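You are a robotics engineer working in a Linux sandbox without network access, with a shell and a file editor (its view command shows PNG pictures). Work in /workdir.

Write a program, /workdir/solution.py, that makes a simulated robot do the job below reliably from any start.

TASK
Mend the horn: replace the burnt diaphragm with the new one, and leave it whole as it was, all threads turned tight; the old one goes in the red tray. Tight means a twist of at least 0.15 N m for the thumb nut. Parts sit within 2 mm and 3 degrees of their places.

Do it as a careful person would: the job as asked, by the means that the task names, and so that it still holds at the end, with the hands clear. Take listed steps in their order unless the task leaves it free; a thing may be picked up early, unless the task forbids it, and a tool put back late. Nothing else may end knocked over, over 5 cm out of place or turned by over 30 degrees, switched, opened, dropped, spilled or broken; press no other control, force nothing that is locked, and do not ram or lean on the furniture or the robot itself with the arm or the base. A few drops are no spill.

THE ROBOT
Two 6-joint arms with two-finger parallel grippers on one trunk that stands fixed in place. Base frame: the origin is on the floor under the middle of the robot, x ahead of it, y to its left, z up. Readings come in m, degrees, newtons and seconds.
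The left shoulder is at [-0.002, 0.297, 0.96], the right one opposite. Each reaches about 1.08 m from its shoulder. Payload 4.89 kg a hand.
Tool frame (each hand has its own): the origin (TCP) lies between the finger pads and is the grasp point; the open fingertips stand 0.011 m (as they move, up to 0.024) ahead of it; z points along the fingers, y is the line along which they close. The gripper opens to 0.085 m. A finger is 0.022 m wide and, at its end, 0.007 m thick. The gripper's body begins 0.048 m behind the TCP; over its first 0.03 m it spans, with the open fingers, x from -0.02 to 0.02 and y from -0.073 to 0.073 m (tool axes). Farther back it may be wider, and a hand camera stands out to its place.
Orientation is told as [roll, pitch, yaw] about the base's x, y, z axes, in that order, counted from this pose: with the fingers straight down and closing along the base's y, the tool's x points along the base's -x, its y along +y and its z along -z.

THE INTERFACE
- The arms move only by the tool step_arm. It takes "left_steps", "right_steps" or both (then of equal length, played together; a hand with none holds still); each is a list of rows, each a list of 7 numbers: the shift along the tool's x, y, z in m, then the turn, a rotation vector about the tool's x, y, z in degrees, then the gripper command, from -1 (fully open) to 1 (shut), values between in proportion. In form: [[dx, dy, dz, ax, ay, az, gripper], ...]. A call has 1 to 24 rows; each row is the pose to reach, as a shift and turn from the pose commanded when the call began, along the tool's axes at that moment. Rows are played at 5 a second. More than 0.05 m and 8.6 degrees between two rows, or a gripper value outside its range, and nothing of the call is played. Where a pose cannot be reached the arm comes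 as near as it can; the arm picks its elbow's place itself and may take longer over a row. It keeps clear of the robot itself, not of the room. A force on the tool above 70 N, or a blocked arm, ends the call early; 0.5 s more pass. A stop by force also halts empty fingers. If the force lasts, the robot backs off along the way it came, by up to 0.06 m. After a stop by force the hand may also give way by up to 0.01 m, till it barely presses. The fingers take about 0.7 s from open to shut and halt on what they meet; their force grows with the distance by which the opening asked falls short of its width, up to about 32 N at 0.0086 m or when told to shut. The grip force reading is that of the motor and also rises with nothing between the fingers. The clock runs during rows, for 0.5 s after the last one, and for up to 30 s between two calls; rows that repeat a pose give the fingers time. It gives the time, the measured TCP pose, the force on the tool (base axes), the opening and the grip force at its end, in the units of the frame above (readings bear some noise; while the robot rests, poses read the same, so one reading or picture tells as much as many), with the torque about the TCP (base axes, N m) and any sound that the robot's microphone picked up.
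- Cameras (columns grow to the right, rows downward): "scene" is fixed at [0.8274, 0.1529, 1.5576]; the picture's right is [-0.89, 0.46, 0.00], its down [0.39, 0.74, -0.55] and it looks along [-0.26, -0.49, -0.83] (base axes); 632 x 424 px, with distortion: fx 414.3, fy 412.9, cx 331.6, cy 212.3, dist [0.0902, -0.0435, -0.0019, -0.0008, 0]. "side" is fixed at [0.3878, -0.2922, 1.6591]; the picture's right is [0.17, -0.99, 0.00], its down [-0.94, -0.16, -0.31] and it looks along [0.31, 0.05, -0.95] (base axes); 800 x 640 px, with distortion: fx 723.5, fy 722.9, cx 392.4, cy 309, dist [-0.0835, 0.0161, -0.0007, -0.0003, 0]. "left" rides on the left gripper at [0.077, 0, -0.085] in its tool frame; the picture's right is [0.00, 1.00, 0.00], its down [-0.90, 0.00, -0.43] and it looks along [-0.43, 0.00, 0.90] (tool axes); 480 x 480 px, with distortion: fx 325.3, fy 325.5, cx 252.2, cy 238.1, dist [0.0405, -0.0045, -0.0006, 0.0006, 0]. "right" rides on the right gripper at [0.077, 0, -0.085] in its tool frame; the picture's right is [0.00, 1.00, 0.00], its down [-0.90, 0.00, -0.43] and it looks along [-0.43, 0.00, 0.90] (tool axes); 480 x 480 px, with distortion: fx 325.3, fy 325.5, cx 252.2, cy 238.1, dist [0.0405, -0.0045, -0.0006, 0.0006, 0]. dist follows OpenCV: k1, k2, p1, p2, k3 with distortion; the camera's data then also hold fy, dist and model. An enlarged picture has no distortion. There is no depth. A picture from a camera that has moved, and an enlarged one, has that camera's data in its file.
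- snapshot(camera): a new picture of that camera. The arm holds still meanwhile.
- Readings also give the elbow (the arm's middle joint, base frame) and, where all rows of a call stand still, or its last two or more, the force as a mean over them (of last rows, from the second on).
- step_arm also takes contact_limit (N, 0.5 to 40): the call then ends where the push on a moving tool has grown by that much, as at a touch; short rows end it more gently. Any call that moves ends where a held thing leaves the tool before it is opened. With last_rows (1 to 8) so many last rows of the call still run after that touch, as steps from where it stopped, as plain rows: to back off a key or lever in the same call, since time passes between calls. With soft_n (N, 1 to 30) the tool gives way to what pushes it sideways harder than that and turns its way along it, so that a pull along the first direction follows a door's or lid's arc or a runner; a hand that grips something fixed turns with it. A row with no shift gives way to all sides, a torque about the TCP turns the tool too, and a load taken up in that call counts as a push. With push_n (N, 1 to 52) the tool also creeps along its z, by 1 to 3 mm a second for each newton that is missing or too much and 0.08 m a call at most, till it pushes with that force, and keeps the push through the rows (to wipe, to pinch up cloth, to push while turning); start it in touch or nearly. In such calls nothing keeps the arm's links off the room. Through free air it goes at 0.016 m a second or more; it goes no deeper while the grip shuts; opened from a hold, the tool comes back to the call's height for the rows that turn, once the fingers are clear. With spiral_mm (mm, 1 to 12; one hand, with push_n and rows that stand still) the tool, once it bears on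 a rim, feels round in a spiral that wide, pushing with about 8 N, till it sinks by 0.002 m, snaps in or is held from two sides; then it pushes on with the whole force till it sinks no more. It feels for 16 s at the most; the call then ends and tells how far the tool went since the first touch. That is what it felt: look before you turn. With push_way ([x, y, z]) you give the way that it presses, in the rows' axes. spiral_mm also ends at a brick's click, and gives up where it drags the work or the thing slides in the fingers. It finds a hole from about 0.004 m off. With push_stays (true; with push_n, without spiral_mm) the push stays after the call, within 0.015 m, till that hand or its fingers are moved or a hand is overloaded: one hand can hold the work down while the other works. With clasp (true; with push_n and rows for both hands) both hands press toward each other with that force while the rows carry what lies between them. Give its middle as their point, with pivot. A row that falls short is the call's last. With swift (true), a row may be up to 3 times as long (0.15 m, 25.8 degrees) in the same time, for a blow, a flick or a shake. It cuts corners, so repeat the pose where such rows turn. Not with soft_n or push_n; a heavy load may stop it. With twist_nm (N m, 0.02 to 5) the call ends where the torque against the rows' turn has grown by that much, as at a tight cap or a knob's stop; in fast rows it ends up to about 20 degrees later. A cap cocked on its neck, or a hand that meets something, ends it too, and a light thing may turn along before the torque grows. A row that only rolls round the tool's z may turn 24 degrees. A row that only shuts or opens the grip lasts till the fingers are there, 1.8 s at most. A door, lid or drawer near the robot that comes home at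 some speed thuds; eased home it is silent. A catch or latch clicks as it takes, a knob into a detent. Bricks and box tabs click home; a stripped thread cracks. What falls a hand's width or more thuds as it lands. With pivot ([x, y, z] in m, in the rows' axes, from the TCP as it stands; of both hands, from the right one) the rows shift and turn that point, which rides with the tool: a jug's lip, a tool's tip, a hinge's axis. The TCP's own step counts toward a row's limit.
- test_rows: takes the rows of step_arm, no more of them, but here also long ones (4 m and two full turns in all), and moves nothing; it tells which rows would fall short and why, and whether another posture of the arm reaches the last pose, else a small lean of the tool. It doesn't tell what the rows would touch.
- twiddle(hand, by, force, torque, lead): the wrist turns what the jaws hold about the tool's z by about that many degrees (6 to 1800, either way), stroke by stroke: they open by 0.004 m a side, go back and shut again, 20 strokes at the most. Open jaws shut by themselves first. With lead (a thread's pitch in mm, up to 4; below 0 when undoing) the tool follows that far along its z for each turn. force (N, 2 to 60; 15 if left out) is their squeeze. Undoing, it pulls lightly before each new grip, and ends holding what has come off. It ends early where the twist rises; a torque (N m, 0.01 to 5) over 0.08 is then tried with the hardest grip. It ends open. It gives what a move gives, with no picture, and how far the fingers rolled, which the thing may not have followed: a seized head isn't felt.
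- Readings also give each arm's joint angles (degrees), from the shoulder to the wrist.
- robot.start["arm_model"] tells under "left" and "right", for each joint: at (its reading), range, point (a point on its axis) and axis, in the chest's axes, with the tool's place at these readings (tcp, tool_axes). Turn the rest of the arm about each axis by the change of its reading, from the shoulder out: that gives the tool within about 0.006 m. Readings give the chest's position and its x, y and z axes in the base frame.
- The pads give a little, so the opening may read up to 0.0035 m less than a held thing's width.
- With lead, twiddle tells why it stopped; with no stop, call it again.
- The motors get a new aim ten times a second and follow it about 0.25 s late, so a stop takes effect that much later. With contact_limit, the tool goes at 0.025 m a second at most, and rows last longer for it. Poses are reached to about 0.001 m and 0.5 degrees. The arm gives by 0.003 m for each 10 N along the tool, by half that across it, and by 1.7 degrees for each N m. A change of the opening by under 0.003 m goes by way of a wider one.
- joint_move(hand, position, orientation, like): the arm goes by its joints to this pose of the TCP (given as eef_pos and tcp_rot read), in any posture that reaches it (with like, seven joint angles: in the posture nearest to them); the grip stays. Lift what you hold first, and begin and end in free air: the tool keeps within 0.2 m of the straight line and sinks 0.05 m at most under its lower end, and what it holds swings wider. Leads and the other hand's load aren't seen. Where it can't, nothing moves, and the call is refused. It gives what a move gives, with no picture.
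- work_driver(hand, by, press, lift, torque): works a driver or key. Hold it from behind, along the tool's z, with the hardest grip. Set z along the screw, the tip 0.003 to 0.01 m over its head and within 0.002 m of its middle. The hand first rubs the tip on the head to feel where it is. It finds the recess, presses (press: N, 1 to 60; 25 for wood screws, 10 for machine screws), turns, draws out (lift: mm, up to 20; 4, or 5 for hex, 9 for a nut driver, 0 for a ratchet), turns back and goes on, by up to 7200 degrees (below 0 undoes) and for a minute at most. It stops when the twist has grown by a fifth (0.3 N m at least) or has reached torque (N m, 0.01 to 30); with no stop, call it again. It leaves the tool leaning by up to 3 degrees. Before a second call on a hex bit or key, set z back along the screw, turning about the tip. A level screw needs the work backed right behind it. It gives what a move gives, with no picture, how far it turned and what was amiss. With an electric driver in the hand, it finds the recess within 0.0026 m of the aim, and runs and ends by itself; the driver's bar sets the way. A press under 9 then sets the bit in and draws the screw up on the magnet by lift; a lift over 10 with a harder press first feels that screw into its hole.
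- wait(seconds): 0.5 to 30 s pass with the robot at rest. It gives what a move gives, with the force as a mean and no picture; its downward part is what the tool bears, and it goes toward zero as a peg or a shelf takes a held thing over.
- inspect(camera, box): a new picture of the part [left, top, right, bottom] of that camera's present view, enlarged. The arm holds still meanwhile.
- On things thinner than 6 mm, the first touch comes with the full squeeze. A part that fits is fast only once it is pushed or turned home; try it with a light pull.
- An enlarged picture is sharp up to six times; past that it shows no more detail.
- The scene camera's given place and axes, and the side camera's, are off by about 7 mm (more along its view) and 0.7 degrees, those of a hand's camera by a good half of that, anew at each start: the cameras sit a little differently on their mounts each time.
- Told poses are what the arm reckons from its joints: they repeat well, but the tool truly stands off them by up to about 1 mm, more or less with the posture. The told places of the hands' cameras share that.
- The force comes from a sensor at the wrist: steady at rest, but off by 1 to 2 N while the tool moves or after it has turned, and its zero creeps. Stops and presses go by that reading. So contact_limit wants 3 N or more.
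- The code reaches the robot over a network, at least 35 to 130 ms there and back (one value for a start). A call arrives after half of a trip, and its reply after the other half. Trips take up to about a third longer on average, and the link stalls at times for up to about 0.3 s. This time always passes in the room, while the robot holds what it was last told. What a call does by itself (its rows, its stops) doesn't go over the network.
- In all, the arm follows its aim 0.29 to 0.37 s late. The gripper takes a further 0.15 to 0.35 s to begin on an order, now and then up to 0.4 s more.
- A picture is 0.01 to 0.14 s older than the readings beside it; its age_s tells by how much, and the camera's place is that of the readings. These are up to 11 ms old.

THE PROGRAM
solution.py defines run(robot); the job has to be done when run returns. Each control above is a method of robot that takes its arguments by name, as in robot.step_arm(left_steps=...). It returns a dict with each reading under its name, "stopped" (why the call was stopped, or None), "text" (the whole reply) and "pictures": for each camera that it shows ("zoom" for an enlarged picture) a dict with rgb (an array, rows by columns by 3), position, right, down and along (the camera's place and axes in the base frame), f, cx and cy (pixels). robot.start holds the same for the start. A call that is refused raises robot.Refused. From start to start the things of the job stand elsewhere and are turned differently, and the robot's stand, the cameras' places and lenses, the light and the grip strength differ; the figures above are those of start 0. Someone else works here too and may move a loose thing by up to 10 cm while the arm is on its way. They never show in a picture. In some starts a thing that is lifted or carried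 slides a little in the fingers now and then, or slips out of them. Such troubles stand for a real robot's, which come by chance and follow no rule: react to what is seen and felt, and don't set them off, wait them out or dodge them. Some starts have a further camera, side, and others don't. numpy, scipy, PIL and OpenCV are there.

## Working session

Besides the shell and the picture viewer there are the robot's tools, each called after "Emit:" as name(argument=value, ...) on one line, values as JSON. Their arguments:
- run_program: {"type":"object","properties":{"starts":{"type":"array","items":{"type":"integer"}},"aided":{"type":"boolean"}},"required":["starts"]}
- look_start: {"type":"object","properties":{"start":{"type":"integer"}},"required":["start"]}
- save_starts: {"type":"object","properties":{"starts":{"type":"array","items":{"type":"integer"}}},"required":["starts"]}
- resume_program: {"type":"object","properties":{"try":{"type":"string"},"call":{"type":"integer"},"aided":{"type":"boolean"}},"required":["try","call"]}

Start 0 reads:
t: 0.0
left_eef_pos: [0.5603, 0.0201, 1.0414]
left_tcp_rot: [0.0, 0.0, 0.0]
left_ft_force: [0.0, 0.0, 0.0]
left_ft_torque: [0.0, 0.0, 0.0]
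left_grip_width: 0.0851
left_finger_force: 0.1
left_joint angles: [26.6, 19.5, 0.0, 81.9, 101.3, 90.0, 26.5]
left_elbow: [0.184, 0.35, 1.3609]
right_eef_pos: [0.4517, -0.4672, 1.0529]
right_tcp_rot: [0.0, -0.1, -0.1]
right_ft_force: [0.0, 0.0, 0.0]
right_ft_torque: [0.0, 0.0, 0.0]
right_grip_width: 0.0851
right_finger_force: 0.1
right_joint angles: [-26.8, -15.6, 0.0, 116.6, 101.1, 89.9, -26.6]
right_elbow: [-0.039, -0.3619, 1.3689]
chest position: [0.0003, -0.0001, 0.96]
chest axes: [[1.0, 0.0, 0.0], [0.0, 1.0, 0.0], [0.0, 0.0, 1.0]]
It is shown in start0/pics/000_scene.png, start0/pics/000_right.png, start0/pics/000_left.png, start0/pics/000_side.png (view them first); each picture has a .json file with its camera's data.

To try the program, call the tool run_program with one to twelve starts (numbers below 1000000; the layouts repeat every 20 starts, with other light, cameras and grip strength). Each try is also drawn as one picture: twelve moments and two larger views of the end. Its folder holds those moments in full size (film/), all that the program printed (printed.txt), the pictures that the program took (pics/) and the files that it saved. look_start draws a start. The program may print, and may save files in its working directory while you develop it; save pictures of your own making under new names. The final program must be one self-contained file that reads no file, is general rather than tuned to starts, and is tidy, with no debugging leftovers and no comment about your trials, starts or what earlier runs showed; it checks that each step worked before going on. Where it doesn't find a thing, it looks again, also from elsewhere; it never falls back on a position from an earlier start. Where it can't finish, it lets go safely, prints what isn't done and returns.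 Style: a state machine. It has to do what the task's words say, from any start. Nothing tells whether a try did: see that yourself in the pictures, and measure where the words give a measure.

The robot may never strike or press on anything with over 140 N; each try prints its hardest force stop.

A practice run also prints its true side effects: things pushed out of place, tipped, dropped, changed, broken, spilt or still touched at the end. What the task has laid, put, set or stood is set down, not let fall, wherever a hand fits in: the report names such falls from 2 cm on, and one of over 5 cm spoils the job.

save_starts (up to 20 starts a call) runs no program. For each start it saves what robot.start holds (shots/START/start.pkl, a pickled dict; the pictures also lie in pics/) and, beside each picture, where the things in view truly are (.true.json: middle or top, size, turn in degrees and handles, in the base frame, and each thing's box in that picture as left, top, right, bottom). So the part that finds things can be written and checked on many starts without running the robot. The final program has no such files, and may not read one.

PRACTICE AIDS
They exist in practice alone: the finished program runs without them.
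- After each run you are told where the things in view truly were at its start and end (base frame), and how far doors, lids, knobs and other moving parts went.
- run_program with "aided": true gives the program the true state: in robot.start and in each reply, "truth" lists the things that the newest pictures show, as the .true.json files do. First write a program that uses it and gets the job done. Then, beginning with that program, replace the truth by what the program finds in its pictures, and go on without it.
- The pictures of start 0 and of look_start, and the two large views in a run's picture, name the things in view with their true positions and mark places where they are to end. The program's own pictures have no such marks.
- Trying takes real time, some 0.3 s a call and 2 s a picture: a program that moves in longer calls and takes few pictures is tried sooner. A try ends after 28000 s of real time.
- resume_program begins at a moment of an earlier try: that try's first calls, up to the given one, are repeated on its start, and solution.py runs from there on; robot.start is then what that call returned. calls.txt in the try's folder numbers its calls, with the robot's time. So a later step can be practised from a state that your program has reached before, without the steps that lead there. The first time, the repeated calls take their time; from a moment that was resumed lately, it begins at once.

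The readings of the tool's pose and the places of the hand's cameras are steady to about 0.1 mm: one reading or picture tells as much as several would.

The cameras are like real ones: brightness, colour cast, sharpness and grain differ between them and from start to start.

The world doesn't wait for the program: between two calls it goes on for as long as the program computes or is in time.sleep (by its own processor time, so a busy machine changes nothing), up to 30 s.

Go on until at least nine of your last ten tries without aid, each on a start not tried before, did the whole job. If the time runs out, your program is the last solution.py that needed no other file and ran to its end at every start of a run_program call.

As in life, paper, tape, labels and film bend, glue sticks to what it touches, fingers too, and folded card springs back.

```bash
cd /workdir; ls -laR . | head -50; cat start0/pics/*.json; nproc; free -g; python3 -c "import cv2,scipy,numpy;print(cv2.__version__,scipy.__version__,numpy.__version__)"
```

```text
.:
total 16
drwxr-xr-x  4 agent agent 4096 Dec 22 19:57 .
drwxr-xr-x 22 root  root  4096 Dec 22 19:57 ..
drwxr-xr-x  2 agent agent 4096 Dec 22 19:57 pics
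drwxr-xr-x  3 agent agent 4096 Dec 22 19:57 start0

./pics:
total 8
drwxr-xr-x 2 agent agent 4096 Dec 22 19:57 .
drwxr-xr-x 4 agent agent 4096 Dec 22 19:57 ..

./start0:
total 12
drwxr-xr-x 3 agent agent 4096 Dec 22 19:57 .
drwxr-xr-x 4 agent agent 4096 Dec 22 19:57 ..
drwxr-xr-x 2 agent agent 4096 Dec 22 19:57 pics

./start0/pics:
total 1724
drwxr-xr-x 2 agent agent   4096 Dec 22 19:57 .
drwxr-xr-x 3 agent agent   4096 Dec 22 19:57 ..
-rw-r--r-- 1 agent agent    269 Jan  1  1970 000_left.json
-rw-r--r-- 1 agent agent 337693 Jan  1  1970 000_left.png
-rw-r--r-- 1 agent agent    275 Jan  1  1970 000_right.json
-rw-r--r-- 1 agent agent 312497 Jan  1  1970 000_right.png
-rw-r--r-- 1 agent agent    277 Jan  1  1970 000_scene.json
-rw-r--r-- 1 agent agent 347316 Jan  1  1970 000_scene.png
-rw-r--r-- 1 agent agent    278 Jan  1  1970 000_side.json
-rw-r--r-- 1 agent agent 735384 Jan  1  1970 000_side.png
{"position": [0.4831, 0.02, 1.1257], "right": [0.0, 1.0, 0.0008], "down": [0.9032, -0.0004, 0.4291], "along": [0.4291, 0.0007, -0.9032], "f": 325.3, "cx": 252.2, "cy": 238.1, "fy": 325.5, "dist": [0.0405, -0.0045, -0.0006, 0.0006, 0], "model": "radial", "age_s": 0.131}{"position": [0.375, -0.4674, 1.1368], "right": [0.0025, 1.0, 0.0004], "down": [0.9021, -0.0023, 0.4318], "along": [0.4318, -0.0007, -0.9021], "f": 325.3, "cx": 252.2, "cy": 238.1, "fy": 325.5, "dist": [0.0405, -0.0045, -0.0006, 0.0006, 0], "model": "radial", "age_s": 0.108}{"position": [0.8274, 0.1529, 1.5576], "right": [-0.8861, 0.4635, 0.0], "down": [0.387, 0.7397, -0.5505], "along": [-0.2552, -0.4878, -0.8348], "f": 414.3, "cx": 331.6, "cy": 212.3, "fy": 412.9, "dist": [0.0902, -0.0435, -0.0019, -0.0008, 0], "model": "radial", "age_s": 0.119}{"position": [0.3878, -0.2922, 1.6591], "right": [0.1691, -0.9856, 0.0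], "down": [-0.9356, -0.1605, -0.3145], "along": [0.3099, 0.0532, -0.9493], "f": 723.5, "cx": 392.4, "cy": 309.0, "fy": 722.9, "dist": [-0.0835, 0.0161, -0.0007, -0.0003, 0], "model": "radial", "age_s": 0.11}2
               total        used        free      shared  buff/cache   available
Mem:               3           0           3           0           0           3
Swap:              0           0           0
4.12.0 1.16.1 2.3.5
```

View /workdir/start0/pics/000_scene.png

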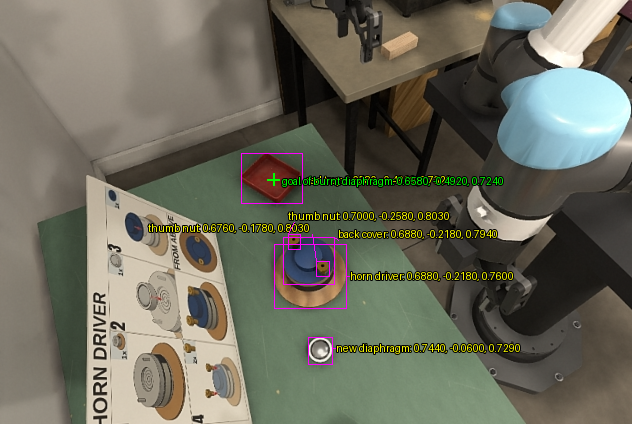

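View /workdir/start0/pics/000_side.png

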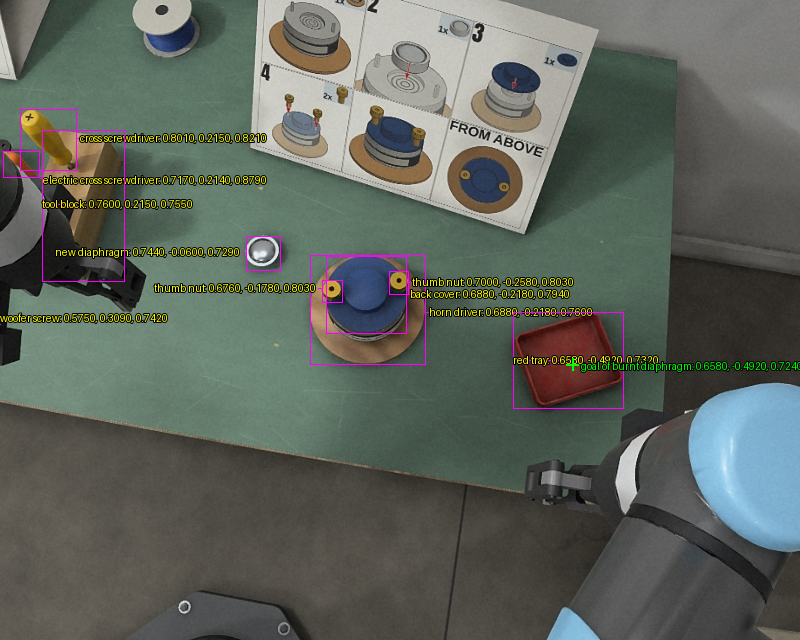

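View /workdir/start0/pics/000_left.png

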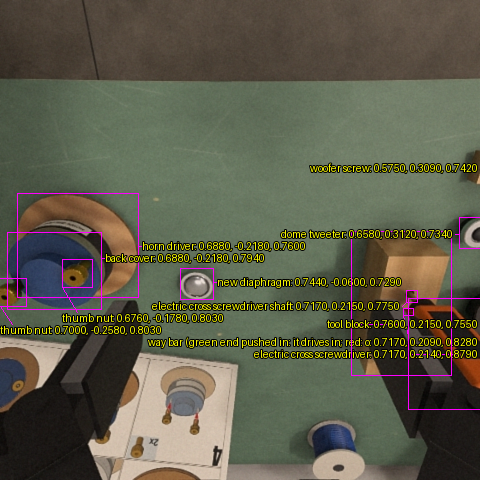

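View /workdir/start0/pics/000_right.png

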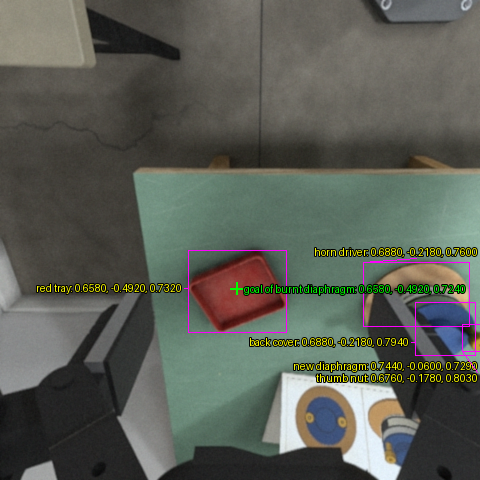

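Emit:
save_starts(starts=[0,1,2,3,4,5,6,7,8,9,10,11,12,13,14,15,16,17,18,19])

```text
shots/0: start.pkl, pics/000_scene.true.json, pics/000_right.true.json, pics/000_left.true.json, pics/000_side.true.json
shots/1: start.pkl, pics/000_scene.true.json, pics/000_right.true.json, pics/000_left.true.json, pics/000_side.true.json
shots/2: start.pkl, pics/000_scene.true.json, pics/000_right.true.json, pics/000_left.true.json, pics/000_side.true.json
shots/3: start.pkl, pics/000_scene.true.json, pics/000_right.true.json, pics/000_left.true.json, pics/000_side.true.json
shots/4: start.pkl, pics/000_scene.true.json, pics/000_right.true.json, pics/000_left.true.json, pics/000_side.true.json
shots/5: start.pkl, pics/000_scene.true.json, pics/000_right.true.json, pics/000_left.true.json, pics/000_side.true.json
shots/6: start.pkl, pics/000_scene.true.json, pics/000_right.true.json, pics/000_left.true.json, pics/000_side.true.json
shots/7: start.pkl, pics/000_scene.true.json, pics/000_right.true.json, pics/000_left.true.json, pics/000_side.true.json
shots/8: start.pkl, pics/000_scene.true.json, pics/000_right.true.json, pics/000_left.true.json, pics/000_side.true.json
shots/9: start.pkl, pics/000_scene.true.json, pics/000_right.true.json, pics/000_left.true.json, pics/000_side.true.json
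shots/10: start.pkl, pics/000_scene.true.json, pics/000_right.true.json, pics/000_left.true.json, pics/000_side.true.json
shots/11: start.pkl, pics/000_scene.true.json, pics/000_right.true.json, pics/000_left.true.json, pics/000_side.true.json
shots/12: start.pkl, pics/000_scene.true.json, pics/000_right.true.json, pics/000_left.true.json, pics/000_side.true.json
shots/13: start.pkl, pics/000_scene.true.json, pics/000_right.true.json, pics/000_left.true.json, pics/000_side.true.json
shots/14: start.pkl, pics/000_scene.true.json, pics/000_right.true.json, pics/000_left.true.json, pics/000_side.true.json
shots/15: start.pkl, pics/000_scene.true.json, pics/000_right.true.json, pics/000_left.true.json, pics/000_side.true.json
shots/16: start.pkl, pics/000_scene.true.json, pics/000_right.true.json, pics/000_left.true.json, pics/000_side.true.json
shots/17: start.pkl, pics/000_scene.true.json, pics/000_right.true.json, pics/000_left.true.json, pics/000_side.true.json
shots/18: start.pkl, pics/000_scene.true.json, pics/000_right.true.json, pics/000_left.true.json, pics/000_side.true.json
shots/19: start.pkl, pics/000_scene.true.json, pics/000_right.true.json, pics/000_left.true.json, pics/000_side.true.json
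```

```bash
cd /workdir; ls -R shots/0 shots/1; cat shots/0/pics/000_side.true.json; echo; python3 -c "
import pickle
d=pickle.load(open('shots/0/start.pkl','rb'))
for k,v in d.items():
    if k=='pictures':
        for c,p in v.items(): print(c,{a:(b if a!='rgb' else b.shape) for a,b in p.items()})
    else: print(k,repr(v))
"
```

```text
shots/0:
pics
start.pkl

shots/0/pics:
000_left.json
000_left.png
000_left.true.json
000_right.json
000_right.png
000_right.true.json
000_scene.json
000_scene.png
000_scene.true.json
000_side.json
000_side.png
000_side.true.json

shots/1:
pics
start.pkl

shots/1/pics:
000_left.json
000_left.png
000_left.true.json
000_right.json
000_right.png
000_right.true.json
000_scene.json
000_scene.png
000_scene.true.json
000_side.json
000_side.png
000_side.true.json
{"time_s": 0.0, "things": [{"name": "horn driver", "centre": [0.688, -0.218, 0.76], "size": [0.156, 0.156, 0.081], "yaw": -73.0, "tilt": 0, "foot_top_z": [0.72, 0.801], "box": [310, 255, 425, 364]}, {"name": "new diaphragm", "centre": [0.744, -0.06, 0.729], "size": [0.046, 0.046, 0.019], "yaw": 29.0, "tilt": 0, "foot_top_z": [0.72, 0.739], "box": [246, 236, 280, 270]}, {"name": "back cover", "centre": [0.688, -0.218, 0.794], "size": [0.102, 0.102, 0.022], "yaw": -73.0, "tilt": 0, "foot_top_z": [0.783, 0.805], "box": [326, 256, 406, 333]}, {"name": "thumb nut", "centre": [0.676, -0.178, 0.803], "size": [0.024, 0.024, 0.032], "yaw": -73.0, "tilt": 0, "foot_top_z": [0.787, 0.819], "box": [322, 280, 342, 302]}, {"name": "thumb nut", "centre": [0.7, -0.258, 0.803], "size": [0.024, 0.024, 0.032], "yaw": -73.0, "tilt": 0, "foot_top_z": [0.787, 0.819], "box": [389, 271, 408, 294]}, {"name": "tray", "top": [0.658, -0.492, 0.724], "size": [0.114, 0.094], "yaw": -64.0}, {"name": "electric cross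 screwdriver", "centre": [0.717, 0.214, 0.879], "size": [0.042, 0.042, 0.134], "yaw": 0.0, "tilt": 0, "foot_top_z": [0.812, 0.946], "box": [3, 151, 39, 177]}, {"name": "way bar (green end pushed in: it drives in; red: o", "centre": [0.717, 0.209, 0.828], "moves": "slides", "axis": [0.0, -1.0, -0.01], "now": 0.005, "shut_open": [-0.005, 0.005]}, {"name": "electric cross screwdriver shaft", "centre": [0.717, 0.215, 0.775], "moves": "turns", "axis": [0.0, -0.01, 1.0], "pivot": [0.718, 0.215, 0.726], "now": 0.0, "shut_open": [0.0, 360.0]}, {"name": "cross screwdriver", "centre": [0.801, 0.215, 0.821], "size": [0.032, 0.028, 0.19], "yaw": 0.0, "tilt": 1, "foot_top_z": [0.726, 0.916], "box": [20, 109, 76, 170]}, {"name": "red tray", "centre": [0.658, -0.492, 0.732], "size": [0.12, 0.1, 0.025], "yaw": -64.0, "tilt": 0, "foot_top_z": [0.72, 0.745], "box": [513, 312, 623, 408]}, {"name": "tool block", "centre": [0.76, 0.215, 0.755], "size": [0.19, 0.07, 0.07], "yaw": 0.0, "tilt": 0, "foot_top_z": [0.72, 0.79], "box": [42, 130, 124, 281]}, {"name": "woofer screw", "centre": [0.575, 0.309, 0.742], "size": [0.009, 0.009, 0.02], "yaw": -90.0, "tilt": 0, "foot_top_z": [0.732, 0.752], "box": [-34, 316, -25, 323]}, {"name": "dome tweeter", "centre": [0.658, 0.312, 0.734], "size": [0.04, 0.04, 0.028], "yaw": -90.0, "tilt": 0, "foot_top_z": [0.72, 0.748]}]}
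stopped None
text 't: 0.0\nleft_eef_pos: [0.5603, 0.0201, 1.0414]\nleft_tcp_rot: [0.0, 0.0, 0.0]\nleft_ft_force: [0.0, 0.0, 0.0]\nleft_ft_torque: [0.0, 0.0, 0.0]\nleft_grip_width: 0.0851\nleft_finger_force: 0.1\nleft_joint angles: [26.6, 19.5, 0.0, 81.9, 101.3, 90.0, 26.5]\nleft_elbow: [0.184, 0.35, 1.3609]\nright_eef_pos: [0.4517, -0.4672, 1.0529]\nright_tcp_rot: [0.0, -0.1, -0.1]\nright_ft_force: [0.0, 0.0, 0.0]\nright_ft_torque: [0.0, 0.0, 0.0]\nright_grip_width: 0.0851\nright_finger_force: 0.1\nright_joint angles: [-26.8, -15.6, 0.0, 116.6, 101.1, 89.9, -26.6]\nright_elbow: [-0.039, -0.3619, 1.3689]\nchest position: [0.0003, -0.0001, 0.96]\nchest axes: [[1.0, 0.0, 0.0], [0.0, 1.0, 0.0], [0.0, 0.0, 1.0]]'
t 0.0
left_eef_pos [0.5603, 0.0201, 1.0414]
left_tcp_rot [0.0, 0.0, 0.0]
left_ft_force [0.0, 0.0, 0.0]
left_ft_torque [0.0, 0.0, 0.0]
left_grip_width 0.0851
left_finger_force 0.1
left_joint angles [26.6, 19.5, 0.0, 81.9, 101.3, 90.0, 26.5]
left_elbow [0.184, 0.35, 1.3609]
right_eef_pos [0.4517, -0.4672, 1.0529]
right_tcp_rot [0.0, -0.1, -0.1]
right_ft_force [0.0, 0.0, 0.0]
right_ft_torque [0.0, 0.0, 0.0]
right_grip_width 0.0851
right_finger_force 0.1
right_joint angles [-26.8, -15.6, 0.0, 116.6, 101.1, 89.9, -26.6]
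right_elbow [-0.039, -0.3619, 1.3689]
chest position [0.0003, -0.0001, 0.96]
chest axes [[1.0, 0.0, 0.0], [0.0, 1.0, 0.0], [0.0, 0.0, 1.0]]
scene {'position': array([0.8274, 0.1529, 1.5576]), 'right': array([-0.8861,  0.4635,  0.    ]), 'down': array([ 0.387 ,  0.7397, -0.5505]), 'along': array([-0.2552, -0.4878, -0.8348]), 'f': 414.3, 'cx': 331.6, 'cy': 212.3, 'fy': 412.9, 'dist': array([ 0.0902, -0.0435, -0.0019, -0.0008,  0.    ]), 'model': 'radial', 'age_s': 0.119, 'rgb': (424, 632, 3)}
right {'position': array([ 0.375 , -0.4674,  1.1368]), 'right': array([2.5e-03, 1.0e+00, 4.0e-04]), 'down': array([ 0.9021, -0.0023,  0.4318]), 'along': array([ 4.318e-01, -7.000e-04, -9.021e-01]), 'f': 325.3, 'cx': 252.2, 'cy': 238.1, 'fy': 325.5, 'dist': array([ 0.0405, -0.0045, -0.0006,  0.0006,  0.    ]), 'model': 'radial', 'age_s': 0.108, 'rgb': (480, 480, 3)}
left {'position': array([0.4831, 0.02  , 1.1257]), 'right': array([0.e+00, 1.e+00, 8.e-04]), 'down': array([ 9.032e-01, -4.000e-04,  4.291e-01]), 'along': array([ 4.291e-01,  7.000e-04, -9.032e-01]), 'f': 325.3, 'cx': 252.2, 'cy': 238.1, 'fy': 325.5, 'dist': array([ 0.0405, -0.0045, -0.0006,  0.0006,  0.    ]), 'model': 'radial', 'age_s': 0.131, 'rgb': (480, 480, 3)}
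side {'position': array([ 0.3878, -0.2922,  1.6591]), 'right': array([ 0.1691, -0.9856,  0.    ]), 'down': array([-0.9356, -0.1605, -0.3145]), 'along': array([ 0.3099,  0.0532, -0.9493]), 'f': 723.5, 'cx': 392.4, 'cy': 309.0, 'fy': 722.9, 'dist': array([-0.0835,  0.0161, -0.0007, -0.0003,  0.    ]), 'model': 'radial', 'age_s': 0.11, 'rgb': (640, 800, 3)}
arm_model {'left': {'at': [26.56, 19.5, 0.0, 81.86, 101.33, 89.99, 26.55], 'range': [[-170.0, 170.0], [-95.0, 112.0], [0.0, 0.0], [2.0, 164.0], [-66.0, 273.0], [-170.0, 170.0], [-175.0, 175.0]], 'point': [[0.06, 0.42, 0.0], [-0.0017, 0.2966, 0.0], [-0.0017, 0.2966, 0.0], [0.1838, 0.3503, 0.4006], [0.5275, 0.1785, 0.3234], [0.4708, 0.0649, 0.3234], [0.5601, 0.0201, 0.2234]], 'axis': [[0.0, 0.0, -1.0], [0.4471, 0.8945, 0.0], [0.0, 0.0, 0.0], [0.4471, 0.8945, 0.0], [-0.4471, -0.8945, 0.0], [0.8945, -0.4471, -0.0004], [0.0005, 0.0, 1.0]], 'slides': [False, False, False, False, False, False, False], 'tcp': [0.5601, 0.0201, 0.0813], 'tool_axes': [[-1.0, 0.0002, 0.0005], [0.0002, 1.0, 0.0], [-0.0005, 0.0, -1.0]]}, 'right': {'at': [-26.76, -15.57, 0.0, 116.55, 101.13, 89.95, -26.62], 'range': [[-170.0, 170.0], [-95.0, 112.0], [0.0, 0.0], [2.0, 164.0], [-66.0, 273.0], [-170.0, 170.0], [-175.0, 175.0]], 'point': [[0.06, -0.42, 0.0], [0.1221, -0.2968, 0.0], [0.1221, -0.2968, 0.0], [-0.0387, -0.3624, 0.4094], [0.3049, -0.5357, 0.3347], [0.3621, -0.4223, 0.3347], [0.4517, -0.4673, 0.2349]], 'axis': [[0.0, 0.0, 1.0], [0.4502, 0.8929, 0.0], [0.0, 0.0, 0.0], [0.4502, 0.8929, 0.0], [-0.4502, -0.8929, 0.0], [-0.8929, 0.4502, -0.0024], [0.0026, -0.0002, -1.0]], 'slides': [False, False, False, False, False, False, False], 'tcp': [0.452, -0.4673, 0.0929], 'tool_axes': [[-1.0, 0.0024, -0.0026], [0.0024, 1.0, -0.0002], [0.0026, -0.0002, -1.0]]}}
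```

```bash
cd /workdir; cat > summ.py <<'E'
import pickle,json,glob,numpy as np
for s in range(20):
    d=pickle.load(open(f'shots/{s}/start.pkl','rb'))
    th={}
    for f in glob.glob(f'shots/{s}/pics/*.true.json'):
        for t in json.load(open(f))['things']:
            key=t['name']+(str(t.get('centre')) if t['name']=='thumb nut' else '')
            th[key]=t
    print('==',s,[k for k in d if isinstance(d[k],dict) and 'rgb' in d[k]],d['left_eef_pos'],d['right_eef_pos'],d['chest position'])
    for k,t in th.items():
        if t['name'] in('horn driver','new diaphragm','back cover','thumb nut','red tray','burnt diaphragm'):
            print('   ',t['name'],t.get('centre'),t.get('size'),t.get('yaw'),t.get('foot_top_z'))
    print('    others:',[ (t['name'],t.get('centre',[0,0])[:2]) for t in th.values() if t['name'] not in('horn driver','new diaphragm','back cover','thumb nut','red tray','tray')])
E
python3 summ.py
```

```text
== 0 [] [0.5603, 0.0201, 1.0414] [0.4517, -0.4672, 1.0529] [0.0003, -0.0001, 0.96]
    horn driver [0.688, -0.218, 0.76] [0.156, 0.156, 0.081] -73.0 [0.72, 0.801]
    new diaphragm [0.744, -0.06, 0.729] [0.046, 0.046, 0.019] 29.0 [0.72, 0.739]
    back cover [0.688, -0.218, 0.794] [0.102, 0.102, 0.022] -73.0 [0.783, 0.805]
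    thumb nut [0.676, -0.178, 0.803] [0.024, 0.024, 0.032] -73.0 [0.787, 0.819]
    thumb nut [0.7, -0.258, 0.803] [0.024, 0.024, 0.032] -73.0 [0.787, 0.819]
    red tray [0.658, -0.492, 0.732] [0.12, 0.1, 0.025] -64.0 [0.72, 0.745]
    others: [('electric cross screwdriver', [0.717, 0.214]), ('way bar (green end pushed in: it drives in; red: o', [0.717, 0.209]), ('electric cross screwdriver shaft', [0.717, 0.215]), ('cross screwdriver', [0.801, 0.215]), ('tool block', [0.76, 0.215]), ('woofer screw', [0.575, 0.309]), ('dome tweeter', [0.658, 0.312])]
== 1 [] [0.5601, 0.0211, 1.0374] [0.4725, -0.482, 1.0848] [-0.0001, -0.0001, 0.96]
    horn driver [0.82, -0.279, 0.76] [0.156, 0.156, 0.081] -109.0 [0.72, 0.801]
    new diaphragm [0.685, -0.032, 0.729] [0.046, 0.046, 0.019] -143.0 [0.72, 0.739]
    back cover [0.82, -0.279, 0.794] [0.102, 0.102, 0.022] -109.0 [0.783, 0.805]
    thumb nut [0.833, -0.239, 0.803] [0.024, 0.024, 0.032] -109.0 [0.787, 0.819]
    thumb nut [0.806, -0.319, 0.803] [0.024, 0.024, 0.032] -109.0 [0.787, 0.819]
    others: [('electric cross screwdriver', [0.767, 0.214]), ('way bar (green end pushed in: it drives in; red: o', [0.767, 0.209]), ('electric cross screwdriver shaft', [0.767, 0.215]), ('cross screwdriver', [0.851, 0.215]), ('woofer screw', [0.625, 0.309]), ('tool block', [0.81, 0.215]), ('dome tweeter', [0.708, 0.312])]
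== 2 [] [0.5149, 0.5028, 1.0072] [0.4703, 0.0544, 0.9876] [0.0001, 0.0001, 0.96]
    horn driver [0.626, 0.324, 0.76] [0.156, 0.156, 0.081] -93.0 [0.72, 0.801]
    new diaphragm [0.884, 0.356, 0.729] [0.046, 0.046, 0.019] -54.0 [0.72, 0.739]
    back cover [0.626, 0.324, 0.794] [0.102, 0.102, 0.022] -93.0 [0.783, 0.805]
    thumb nut [0.628, 0.366, 0.803] [0.024, 0.024, 0.032] -93.0 [0.787, 0.819]
    thumb nut [0.624, 0.282, 0.803] [0.024, 0.024, 0.032] -93.0 [0.787, 0.819]
    others: [('electric cross screwdriver', [0.391, 0.694]), ('way bar (green end pushed in: it drives in; red: o', [0.394, 0.69]), ('cross screwdriver', [0.45, 0.754]), ('electric cross screwdriver shaft', [0.391, 0.694]), ('tool block', [0.421, 0.725]), ('dome tweeter', [0.28, 0.721]), ('woofer screw', [0.223, 0.66])]
== 3 [] [0.5553, 0.0737, 1.0317] [0.5436, -0.343, 1.0746] [0.0001, 0.0, 0.96]
    horn driver [0.719, -0.129, 0.76] [0.156, 0.156, 0.081] -77.0 [0.72, 0.801]
    new diaphragm [0.806, 0.022, 0.729] [0.046, 0.046, 0.019] 49.0 [0.72, 0.739]
    back cover [0.719, -0.129, 0.794] [0.102, 0.102, 0.022] -77.0 [0.783, 0.805]
    thumb nut [0.71, -0.088, 0.803] [0.024, 0.024, 0.032] -77.0 [0.787, 0.819]
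    thumb nut [0.729, -0.17, 0.803] [0.024, 0.024, 0.032] -77.0 [0.787, 0.819]
    red tray [0.705, -0.427, 0.732] [0.12, 0.1, 0.025] -75.0 [0.72, 0.745]
    others: [('electric cross screwdriver', [0.717, 0.264]), ('way bar (green end pushed in: it drives in; red: o', [0.717, 0.259]), ('electric cross screwdriver shaft', [0.717, 0.265]), ('cross screwdriver', [0.801, 0.265]), ('tool block', [0.76, 0.265]), ('woofer screw', [0.575, 0.359]), ('dome tweeter', [0.658, 0.362])]
== 4 [] [0.4303, 0.456, 1.0499] [0.56, 0.0108, 1.0836] [-0.0, -0.0001, 0.9599]
    horn driver [0.518, 0.393, 0.76] [0.156, 0.156, 0.081] -8.0 [0.72, 0.801]
    new diaphragm [0.571, 0.633, 0.729] [0.046, 0.046, 0.019] 100.0 [0.72, 0.739]
    back cover [0.518, 0.393, 0.794] [0.102, 0.102, 0.022] -8.0 [0.783, 0.805]
    thumb nut [0.477, 0.399, 0.803] [0.024, 0.024, 0.032] -8.0 [0.787, 0.819]
    thumb nut [0.56, 0.387, 0.803] [0.024, 0.024, 0.032] -8.0 [0.787, 0.819]
    red tray [0.694, 0.205, 0.732] [0.12, 0.1, 0.025] -55.0 [0.72, 0.745]
    others: [('electric cross screwdriver', [0.25, 0.694]), ('way bar (green end pushed in: it drives in; red: o', [0.253, 0.69]), ('cross screwdriver', [0.308, 0.754]), ('electric cross screwdriver shaft', [0.249, 0.694]), ('tool block', [0.279, 0.725])]
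== 5 [] [0.5962, 0.0657, 1.0554] [0.6084, -0.4349, 1.0811] [0.0, -0.0, 0.9599]
    horn driver [0.635, -0.188, 0.76] [0.156, 0.156, 0.081] -77.0 [0.72, 0.801]
    new diaphragm [0.858, -0.059, 0.729] [0.046, 0.046, 0.019] 66.0 [0.72, 0.739]
    back cover [0.635, -0.188, 0.794] [0.102, 0.102, 0.022] -77.0 [0.783, 0.805]
    thumb nut [0.626, -0.147, 0.803] [0.024, 0.024, 0.032] -77.0 [0.787, 0.819]
    thumb nut [0.644, -0.229, 0.803] [0.024, 0.024, 0.032] -77.0 [0.787, 0.819]
    red tray [0.797, -0.442, 0.732] [0.12, 0.1, 0.025] -63.0 [0.72, 0.745]
    others: [('electric cross screwdriver', [0.717, 0.264]), ('way bar (green end pushed in: it drives in; red: o', [0.717, 0.259]), ('cross screwdriver', [0.801, 0.265]), ('electric cross screwdriver shaft', [0.717, 0.265]), ('tool block', [0.76, 0.265]), ('dome tweeter', [0.658, 0.362])]
== 6 [] [0.6662, 0.0404, 0.9853] [0.4723, -0.5166, 0.9926] [-0.0001, -0.0001, 0.9599]
    horn driver [0.664, -0.297, 0.76] [0.156, 0.156, 0.081] -92.0 [0.72, 0.801]
    new diaphragm [0.686, -0.07, 0.729] [0.046, 0.046, 0.019] 82.0 [0.72, 0.739]
    back cover [0.664, -0.297, 0.794] [0.102, 0.102, 0.022] -92.0 [0.783, 0.805]
    thumb nut [0.666, -0.255, 0.803] [0.024, 0.024, 0.032] -92.0 [0.787, 0.819]
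    thumb nut [0.662, -0.339, 0.803] [0.024, 0.024, 0.032] -92.0 [0.787, 0.819]
    red tray [0.753, -0.47, 0.732] [0.12, 0.1, 0.025] -69.0 [0.72, 0.745]
    others: [('electric cross screwdriver', [0.667, 0.214]), ('way bar (green end pushed in: it drives in; red: o', [0.667, 0.209]), ('cross screwdriver', [0.751, 0.215]), ('electric cross screwdriver shaft', [0.667, 0.215]), ('tool block', [0.71, 0.215]), ('dome tweeter', [0.608, 0.312]), ('woofer screw', [0.525, 0.343]), ('square woofer', [0.74, 0.372])]
== 7 [] [0.6031, 0.06, 1.0372] [0.4612, -0.5266, 1.0873] [0.0, -0.0001, 0.9599]
    horn driver [0.662, -0.26, 0.76] [0.156, 0.156, 0.081] -88.0 [0.72, 0.801]
    new diaphragm [0.607, -0.134, 0.729] [0.046, 0.046, 0.019] 169.0 [0.72, 0.739]
    back cover [0.662, -0.26, 0.794] [0.102, 0.102, 0.022] -88.0 [0.783, 0.805]
    thumb nut [0.661, -0.218, 0.803] [0.024, 0.024, 0.032] -88.0 [0.787, 0.819]
    thumb nut [0.663, -0.302, 0.803] [0.024, 0.024, 0.032] -88.0 [0.787, 0.819]
    red tray [0.7, -0.442, 0.732] [0.12, 0.1, 0.025] -67.0 [0.72, 0.745]
    others: [('electric cross screwdriver', [0.617, 0.264]), ('way bar (green end pushed in: it drives in; red: o', [0.617, 0.259]), ('cross screwdriver', [0.701, 0.265]), ('electric cross screwdriver shaft', [0.617, 0.265]), ('tool block', [0.66, 0.265]), ('dome tweeter', [0.558, 0.362]), ('leaflet', [0.902, -0.162])]
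== 8 [] [0.557, -0.064, 1.0833] [0.4638, -0.5889, 0.9811] [-0.0001, -0.0001, 0.96]
    horn driver [0.681, -0.314, 0.76] [0.156, 0.156, 0.081] -76.0 [0.72, 0.801]
    new diaphragm [0.785, -0.149, 0.729] [0.046, 0.046, 0.019] 6.0 [0.72, 0.739]
    back cover [0.681, -0.314, 0.794] [0.102, 0.102, 0.022] -76.0 [0.783, 0.805]
    thumb nut [0.671, -0.273, 0.803] [0.024, 0.024, 0.032] -76.0 [0.787, 0.819]
    thumb nut [0.691, -0.355, 0.803] [0.024, 0.024, 0.032] -76.0 [0.787, 0.819]
    red tray [0.703, -0.538, 0.732] [0.12, 0.1, 0.025] -76.0 [0.72, 0.745]
    others: [('electric cross screwdriver', [0.717, 0.164]), ('way bar (green end pushed in: it drives in; red: o', [0.717, 0.159]), ('cross screwdriver', [0.801, 0.165]), ('electric cross screwdriver shaft', [0.717, 0.165]), ('tool block', [0.76, 0.165])]
== 9 [] [0.6467, 0.3811, 1.0734] [0.5528, -0.094, 1.0254] [0.0001, 0.0, 0.9601]
    horn driver [0.851, 0.171, 0.76] [0.156, 0.156, 0.081] -4.0 [0.72, 0.801]
    new diaphragm [0.771, 0.374, 0.729] [0.046, 0.046, 0.019] 177.0 [0.72, 0.739]
    back cover [0.851, 0.171, 0.794] [0.102, 0.102, 0.022] -4.0 [0.783, 0.805]
    thumb nut [0.809, 0.175, 0.803] [0.024, 0.024, 0.032] -4.0 [0.787, 0.819]
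    thumb nut [0.893, 0.168, 0.803] [0.024, 0.024, 0.032] -4.0 [0.787, 0.819]
    others: [('electric cross screwdriver', [0.532, 0.552]), ('way bar (green end pushed in: it drives in; red: o', [0.536, 0.549]), ('cross screwdriver', [0.591, 0.613]), ('electric cross screwdriver shaft', [0.532, 0.553]), ('tool block', [0.562, 0.583])]
== 10 [] [0.5589, -0.0426, 1.0377] [0.4878, -0.5709, 1.0208] [0.0, -0.0001, 0.9599]
    horn driver [0.593, -0.287, 0.76] [0.156, 0.156, 0.081] -95.0 [0.72, 0.801]
    new diaphragm [0.735, -0.361, 0.729] [0.046, 0.046, 0.019] 54.0 [0.72, 0.739]
    back cover [0.593, -0.287, 0.794] [0.102, 0.102, 0.022] -95.0 [0.783, 0.805]
    thumb nut [0.597, -0.246, 0.803] [0.024, 0.024, 0.032] -95.0 [0.787, 0.819]
    thumb nut [0.59, -0.329, 0.803] [0.024, 0.024, 0.032] -95.0 [0.787, 0.819]
    red tray [0.702, -0.49, 0.732] [0.12, 0.1, 0.025] -62.0 [0.72, 0.745]
    others: [('electric cross screwdriver', [0.667, 0.214]), ('way bar (green end pushed in: it drives in; red: o', [0.667, 0.209]), ('cross screwdriver', [0.751, 0.215]), ('electric cross screwdriver shaft', [0.667, 0.214]), ('tool block', [0.71, 0.215])]
== 11 [] [0.5594, 0.034, 1.0624] [0.5581, -0.4204, 1.0021] [-0.0002, 0.0, 0.96]
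    horn driver [0.774, -0.223, 0.76] [0.156, 0.156, 0.081] -32.0 [0.72, 0.801]
    new diaphragm [0.729, -0.025, 0.729] [0.046, 0.046, 0.019] 110.0 [0.72, 0.739]
    back cover [0.774, -0.223, 0.794] [0.102, 0.102, 0.022] -32.0 [0.783, 0.805]
    thumb nut [0.738, -0.201, 0.803] [0.024, 0.024, 0.032] -32.0 [0.787, 0.819]
    thumb nut [0.809, -0.245, 0.803] [0.024, 0.024, 0.032] -32.0 [0.787, 0.819]
    red tray [0.692, -0.422, 0.732] [0.12, 0.1, 0.025] -71.0 [0.72, 0.745]
    others: [('electric cross screwdriver', [0.767, 0.164]), ('way bar (green end pushed in: it drives in; red: o', [0.767, 0.159]), ('electric cross screwdriver shaft', [0.767, 0.165]), ('cross screwdriver', [0.851, 0.165]), ('woofer screw', [0.625, 0.293]), ('tool block', [0.81, 0.165]), ('dome tweeter', [0.708, 0.262]), ('screw block', [0.625, 0.31])]
== 12 [] [0.6013, 0.0707, 1.0362] [0.4777, -0.469, 0.9843] [0.0, 0.0001, 0.96]
    horn driver [0.772, -0.271, 0.76] [0.156, 0.156, 0.081] -71.0 [0.72, 0.801]
    new diaphragm [0.815, 0.066, 0.729] [0.046, 0.046, 0.019] 111.0 [0.72, 0.739]
    back cover [0.772, -0.271, 0.794] [0.102, 0.102, 0.022] -71.0 [0.783, 0.805]
    thumb nut [0.759, -0.231, 0.803] [0.024, 0.024, 0.032] -71.0 [0.787, 0.819]
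    thumb nut [0.785, -0.311, 0.803] [0.024, 0.024, 0.032] -71.0 [0.787, 0.819]
    red tray [0.71, -0.504, 0.732] [0.12, 0.1, 0.025] -72.0 [0.72, 0.745]
    others: [('electric cross screwdriver', [0.717, 0.214]), ('way bar (green end pushed in: it drives in; red: o', [0.717, 0.209]), ('cross screwdriver', [0.801, 0.215]), ('electric cross screwdriver shaft', [0.717, 0.214]), ('tool block', [0.76, 0.215]), ('woofer screw', [0.575, 0.343]), ('dome tweeter', [0.658, 0.312]), ('screw block', [0.575, 0.36])]
== 13 [] [0.5582, 0.052, 1.0844] [0.4236, -0.5026, 1.0235] [-0.0001, -0.0002, 0.9598]
    horn driver [0.773, -0.308, 0.76] [0.156, 0.156, 0.081] -78.0 [0.72, 0.801]
    new diaphragm [0.83, -0.157, 0.729] [0.046, 0.046, 0.019] -154.0 [0.72, 0.739]
    back cover [0.773, -0.308, 0.794] [0.102, 0.102, 0.022] -78.0 [0.783, 0.805]
    thumb nut [0.764, -0.267, 0.803] [0.024, 0.024, 0.032] -78.0 [0.787, 0.819]
    thumb nut [0.781, -0.35, 0.803] [0.024, 0.024, 0.032] -78.0 [0.787, 0.819]
    others: [('electric cross screwdriver', [0.767, 0.164]), ('way bar (green end pushed in: it drives in; red: o', [0.767, 0.159]), ('electric cross screwdriver shaft', [0.767, 0.164]), ('cross screwdriver', [0.851, 0.165]), ('woofer screw', [0.625, 0.327]), ('tool block', [0.81, 0.165]), ('dome tweeter', [0.708, 0.262]), ('screw block', [0.625, 0.31])]
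== 14 [] [0.5497, 0.1103, 1.0268] [0.4973, -0.4109, 0.9998] [0.0, -0.0002, 0.96]
    horn driver [0.76, -0.156, 0.76] [0.156, 0.156, 0.081] -139.0 [0.72, 0.801]
    new diaphragm [0.889, 0.074, 0.729] [0.046, 0.046, 0.019] 53.0 [0.72, 0.739]
    back cover [0.76, -0.156, 0.794] [0.102, 0.102, 0.022] -139.0 [0.783, 0.805]
    thumb nut [0.792, -0.128, 0.803] [0.024, 0.024, 0.032] -139.0 [0.787, 0.819]
    thumb nut [0.729, -0.183, 0.803] [0.024, 0.024, 0.032] -139.0 [0.787, 0.819]
    red tray [0.72, -0.381, 0.732] [0.12, 0.1, 0.025] -114.0 [0.72, 0.745]
    others: [('electric cross screwdriver', [0.817, 0.264]), ('way bar (green end pushed in: it drives in; red: o', [0.817, 0.259]), ('woofer screw', [0.675, 0.393]), ('electric cross screwdriver shaft', [0.817, 0.265]), ('cross screwdriver', [0.901, 0.265]), ('dome tweeter', [0.758, 0.362]), ('screw block', [0.675, 0.41]), ('tool block', [0.86, 0.265])]
== 15 [] [0.5595, -0.029, 1.0444] [0.4677, -0.4837, 1.0264] [-0.0001, -0.0, 0.96]
    horn driver [0.565, -0.288, 0.76] [0.156, 0.156, 0.081] -115.0 [0.72, 0.801]
    new diaphragm [0.74, -0.15, 0.729] [0.046, 0.046, 0.019] -153.0 [0.72, 0.739]
    back cover [0.565, -0.288, 0.794] [0.102, 0.102, 0.022] -115.0 [0.783, 0.805]
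    thumb nut [0.582, -0.25, 0.803] [0.024, 0.024, 0.032] -115.0 [0.787, 0.819]
    thumb nut [0.547, -0.326, 0.803] [0.024, 0.024, 0.032] -115.0 [0.787, 0.819]
    red tray [0.636, -0.503, 0.732] [0.12, 0.1, 0.025] -68.0 [0.72, 0.745]
    others: [('electric cross screwdriver', [0.667, 0.164]), ('way bar (green end pushed in: it drives in; red: o', [0.667, 0.159]), ('cross screwdriver', [0.751, 0.165]), ('electric cross screwdriver shaft', [0.667, 0.165]), ('tool block', [0.71, 0.165]), ('dome tweeter', [0.608, 0.262])]
== 16 [] [0.6076, 0.0606, 1.0153] [0.4702, -0.4301, 1.0035] [0.0, 0.0001, 0.9601]
    horn driver [0.737, -0.218, 0.76] [0.156, 0.156, 0.081] -140.0 [0.72, 0.801]
    new diaphragm [0.693, -0.008, 0.729] [0.046, 0.046, 0.019] -55.0 [0.72, 0.739]
    back cover [0.737, -0.218, 0.794] [0.102, 0.102, 0.022] -140.0 [0.783, 0.805]
    thumb nut [0.769, -0.191, 0.803] [0.024, 0.024, 0.032] -140.0 [0.787, 0.819]
    thumb nut [0.704, -0.245, 0.803] [0.024, 0.024, 0.032] -140.0 [0.787, 0.819]
    red tray [0.67, -0.502, 0.732] [0.12, 0.1, 0.025] -64.0 [0.72, 0.745]
    others: [('electric cross screwdriver', [0.717, 0.214]), ('way bar (green end pushed in: it drives in; red: o', [0.717, 0.209]), ('cross screwdriver', [0.801, 0.215]), ('electric cross screwdriver shaft', [0.717, 0.215]), ('tool block', [0.76, 0.215]), ('woofer screw', [0.575, 0.309]), ('dome tweeter', [0.658, 0.312]), ('screw block', [0.575, 0.36]), ('dome midrange', [0.668, 0.397])]
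== 17 [] [0.5511, 0.1011, 0.9935] [0.4836, -0.3748, 1.0522] [0.0, -0.0, 0.9599]
    horn driver [0.796, -0.232, 0.76] [0.156, 0.156, 0.081] -62.0 [0.72, 0.801]
    new diaphragm [0.822, -0.039, 0.729] [0.046, 0.046, 0.019] -82.0 [0.72, 0.739]
    back cover [0.796, -0.232, 0.794] [0.102, 0.102, 0.022] -62.0 [0.783, 0.805]
    thumb nut [0.777, -0.195, 0.803] [0.024, 0.024, 0.032] -62.0 [0.787, 0.819]
    thumb nut [0.816, -0.269, 0.803] [0.024, 0.024, 0.032] -62.0 [0.787, 0.819]
    others: [('electric cross screwdriver', [0.767, 0.214]), ('way bar (green end pushed in: it drives in; red: o', [0.767, 0.209]), ('electric cross screwdriver shaft', [0.767, 0.215]), ('woofer screw', [0.625, 0.377]), ('cross screwdriver', [0.851, 0.215]), ('dome tweeter', [0.708, 0.312]), ('tool block', [0.81, 0.215]), ('screw block', [0.625, 0.36])]
== 18 [] [0.587, 0.1079, 1.0783] [0.5771, -0.4443, 1.0553] [-0.0001, 0.0001, 0.9601]
    horn driver [0.782, -0.201, 0.76] [0.156, 0.156, 0.081] -101.0 [0.72, 0.801]
    new diaphragm [0.69, -0.007, 0.729] [0.046, 0.046, 0.019] -71.0 [0.72, 0.739]
    back cover [0.782, -0.201, 0.794] [0.102, 0.102, 0.022] -101.0 [0.783, 0.805]
    thumb nut [0.79, -0.159, 0.803] [0.024, 0.024, 0.032] -101.0 [0.787, 0.819]
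    thumb nut [0.774, -0.242, 0.803] [0.024, 0.024, 0.032] -101.0 [0.787, 0.819]
    others: [('electric cross screwdriver', [0.817, 0.264]), ('way bar (green end pushed in: it drives in; red: o', [0.817, 0.259]), ('electric cross screwdriver shaft', [0.817, 0.265]), ('cross screwdriver', [0.901, 0.265]), ('woofer screw', [0.675, 0.393])]
== 19 [] [0.5552, 0.0764, 1.0837] [0.5053, -0.4985, 1.0667] [-0.0001, -0.0001, 0.9599]
    horn driver [0.766, -0.248, 0.76] [0.156, 0.156, 0.081] -116.0 [0.72, 0.801]
    new diaphragm [0.654, -0.084, 0.729] [0.046, 0.046, 0.019] -135.0 [0.72, 0.739]
    back cover [0.766, -0.248, 0.794] [0.102, 0.102, 0.022] -116.0 [0.783, 0.805]
    thumb nut [0.784, -0.21, 0.803] [0.024, 0.024, 0.032] -116.0 [0.787, 0.819]
    thumb nut [0.748, -0.286, 0.803] [0.024, 0.024, 0.032] -116.0 [0.787, 0.819]
    red tray [0.633, -0.483, 0.732] [0.12, 0.1, 0.025] -73.0 [0.72, 0.745]
    others: [('electric cross screwdriver', [0.717, 0.214]), ('way bar (green end pushed in: it drives in; red: o', [0.717, 0.209]), ('cross screwdriver', [0.801, 0.215]), ('electric cross screwdriver shaft', [0.717, 0.215]), ('tool block', [0.76, 0.215]), ('woofer screw', [0.575, 0.343]), ('dome tweeter', [0.658, 0.312])]
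```

```bash
cd /workdir; python3 -c "
import cv2,numpy as np
for cam in ['scene','side']:
  for g in range(2):
    ims=[]
    for s in range(g*10,g*10+10):
        im=cv2.imread(f'shots/{s}/pics/000_{cam}.png')
        im=cv2.resize(im,(500,int(500*im.shape[0]/im.shape[1])),interpolation=cv2.INTER_AREA)
        cv2.putText(im,str(s)+' ',(5,25),0,1,(0,255,255),2)
        ims.append(im)
    h=max(i.shape[0] for i in ims)
    ims=[cv2.copyMakeBorder(i,0,h-i.shape[0],0,0,0) for i in ims]
    ims+= [np.zeros_like(ims[0])]*2
    cv2.imwrite(f'pics/m_{cam}{g}.png',np.vstack([np.hstack(ims[r*4:r*4+4]) for r in range(3)]))
"
```

```text
(no output)
```

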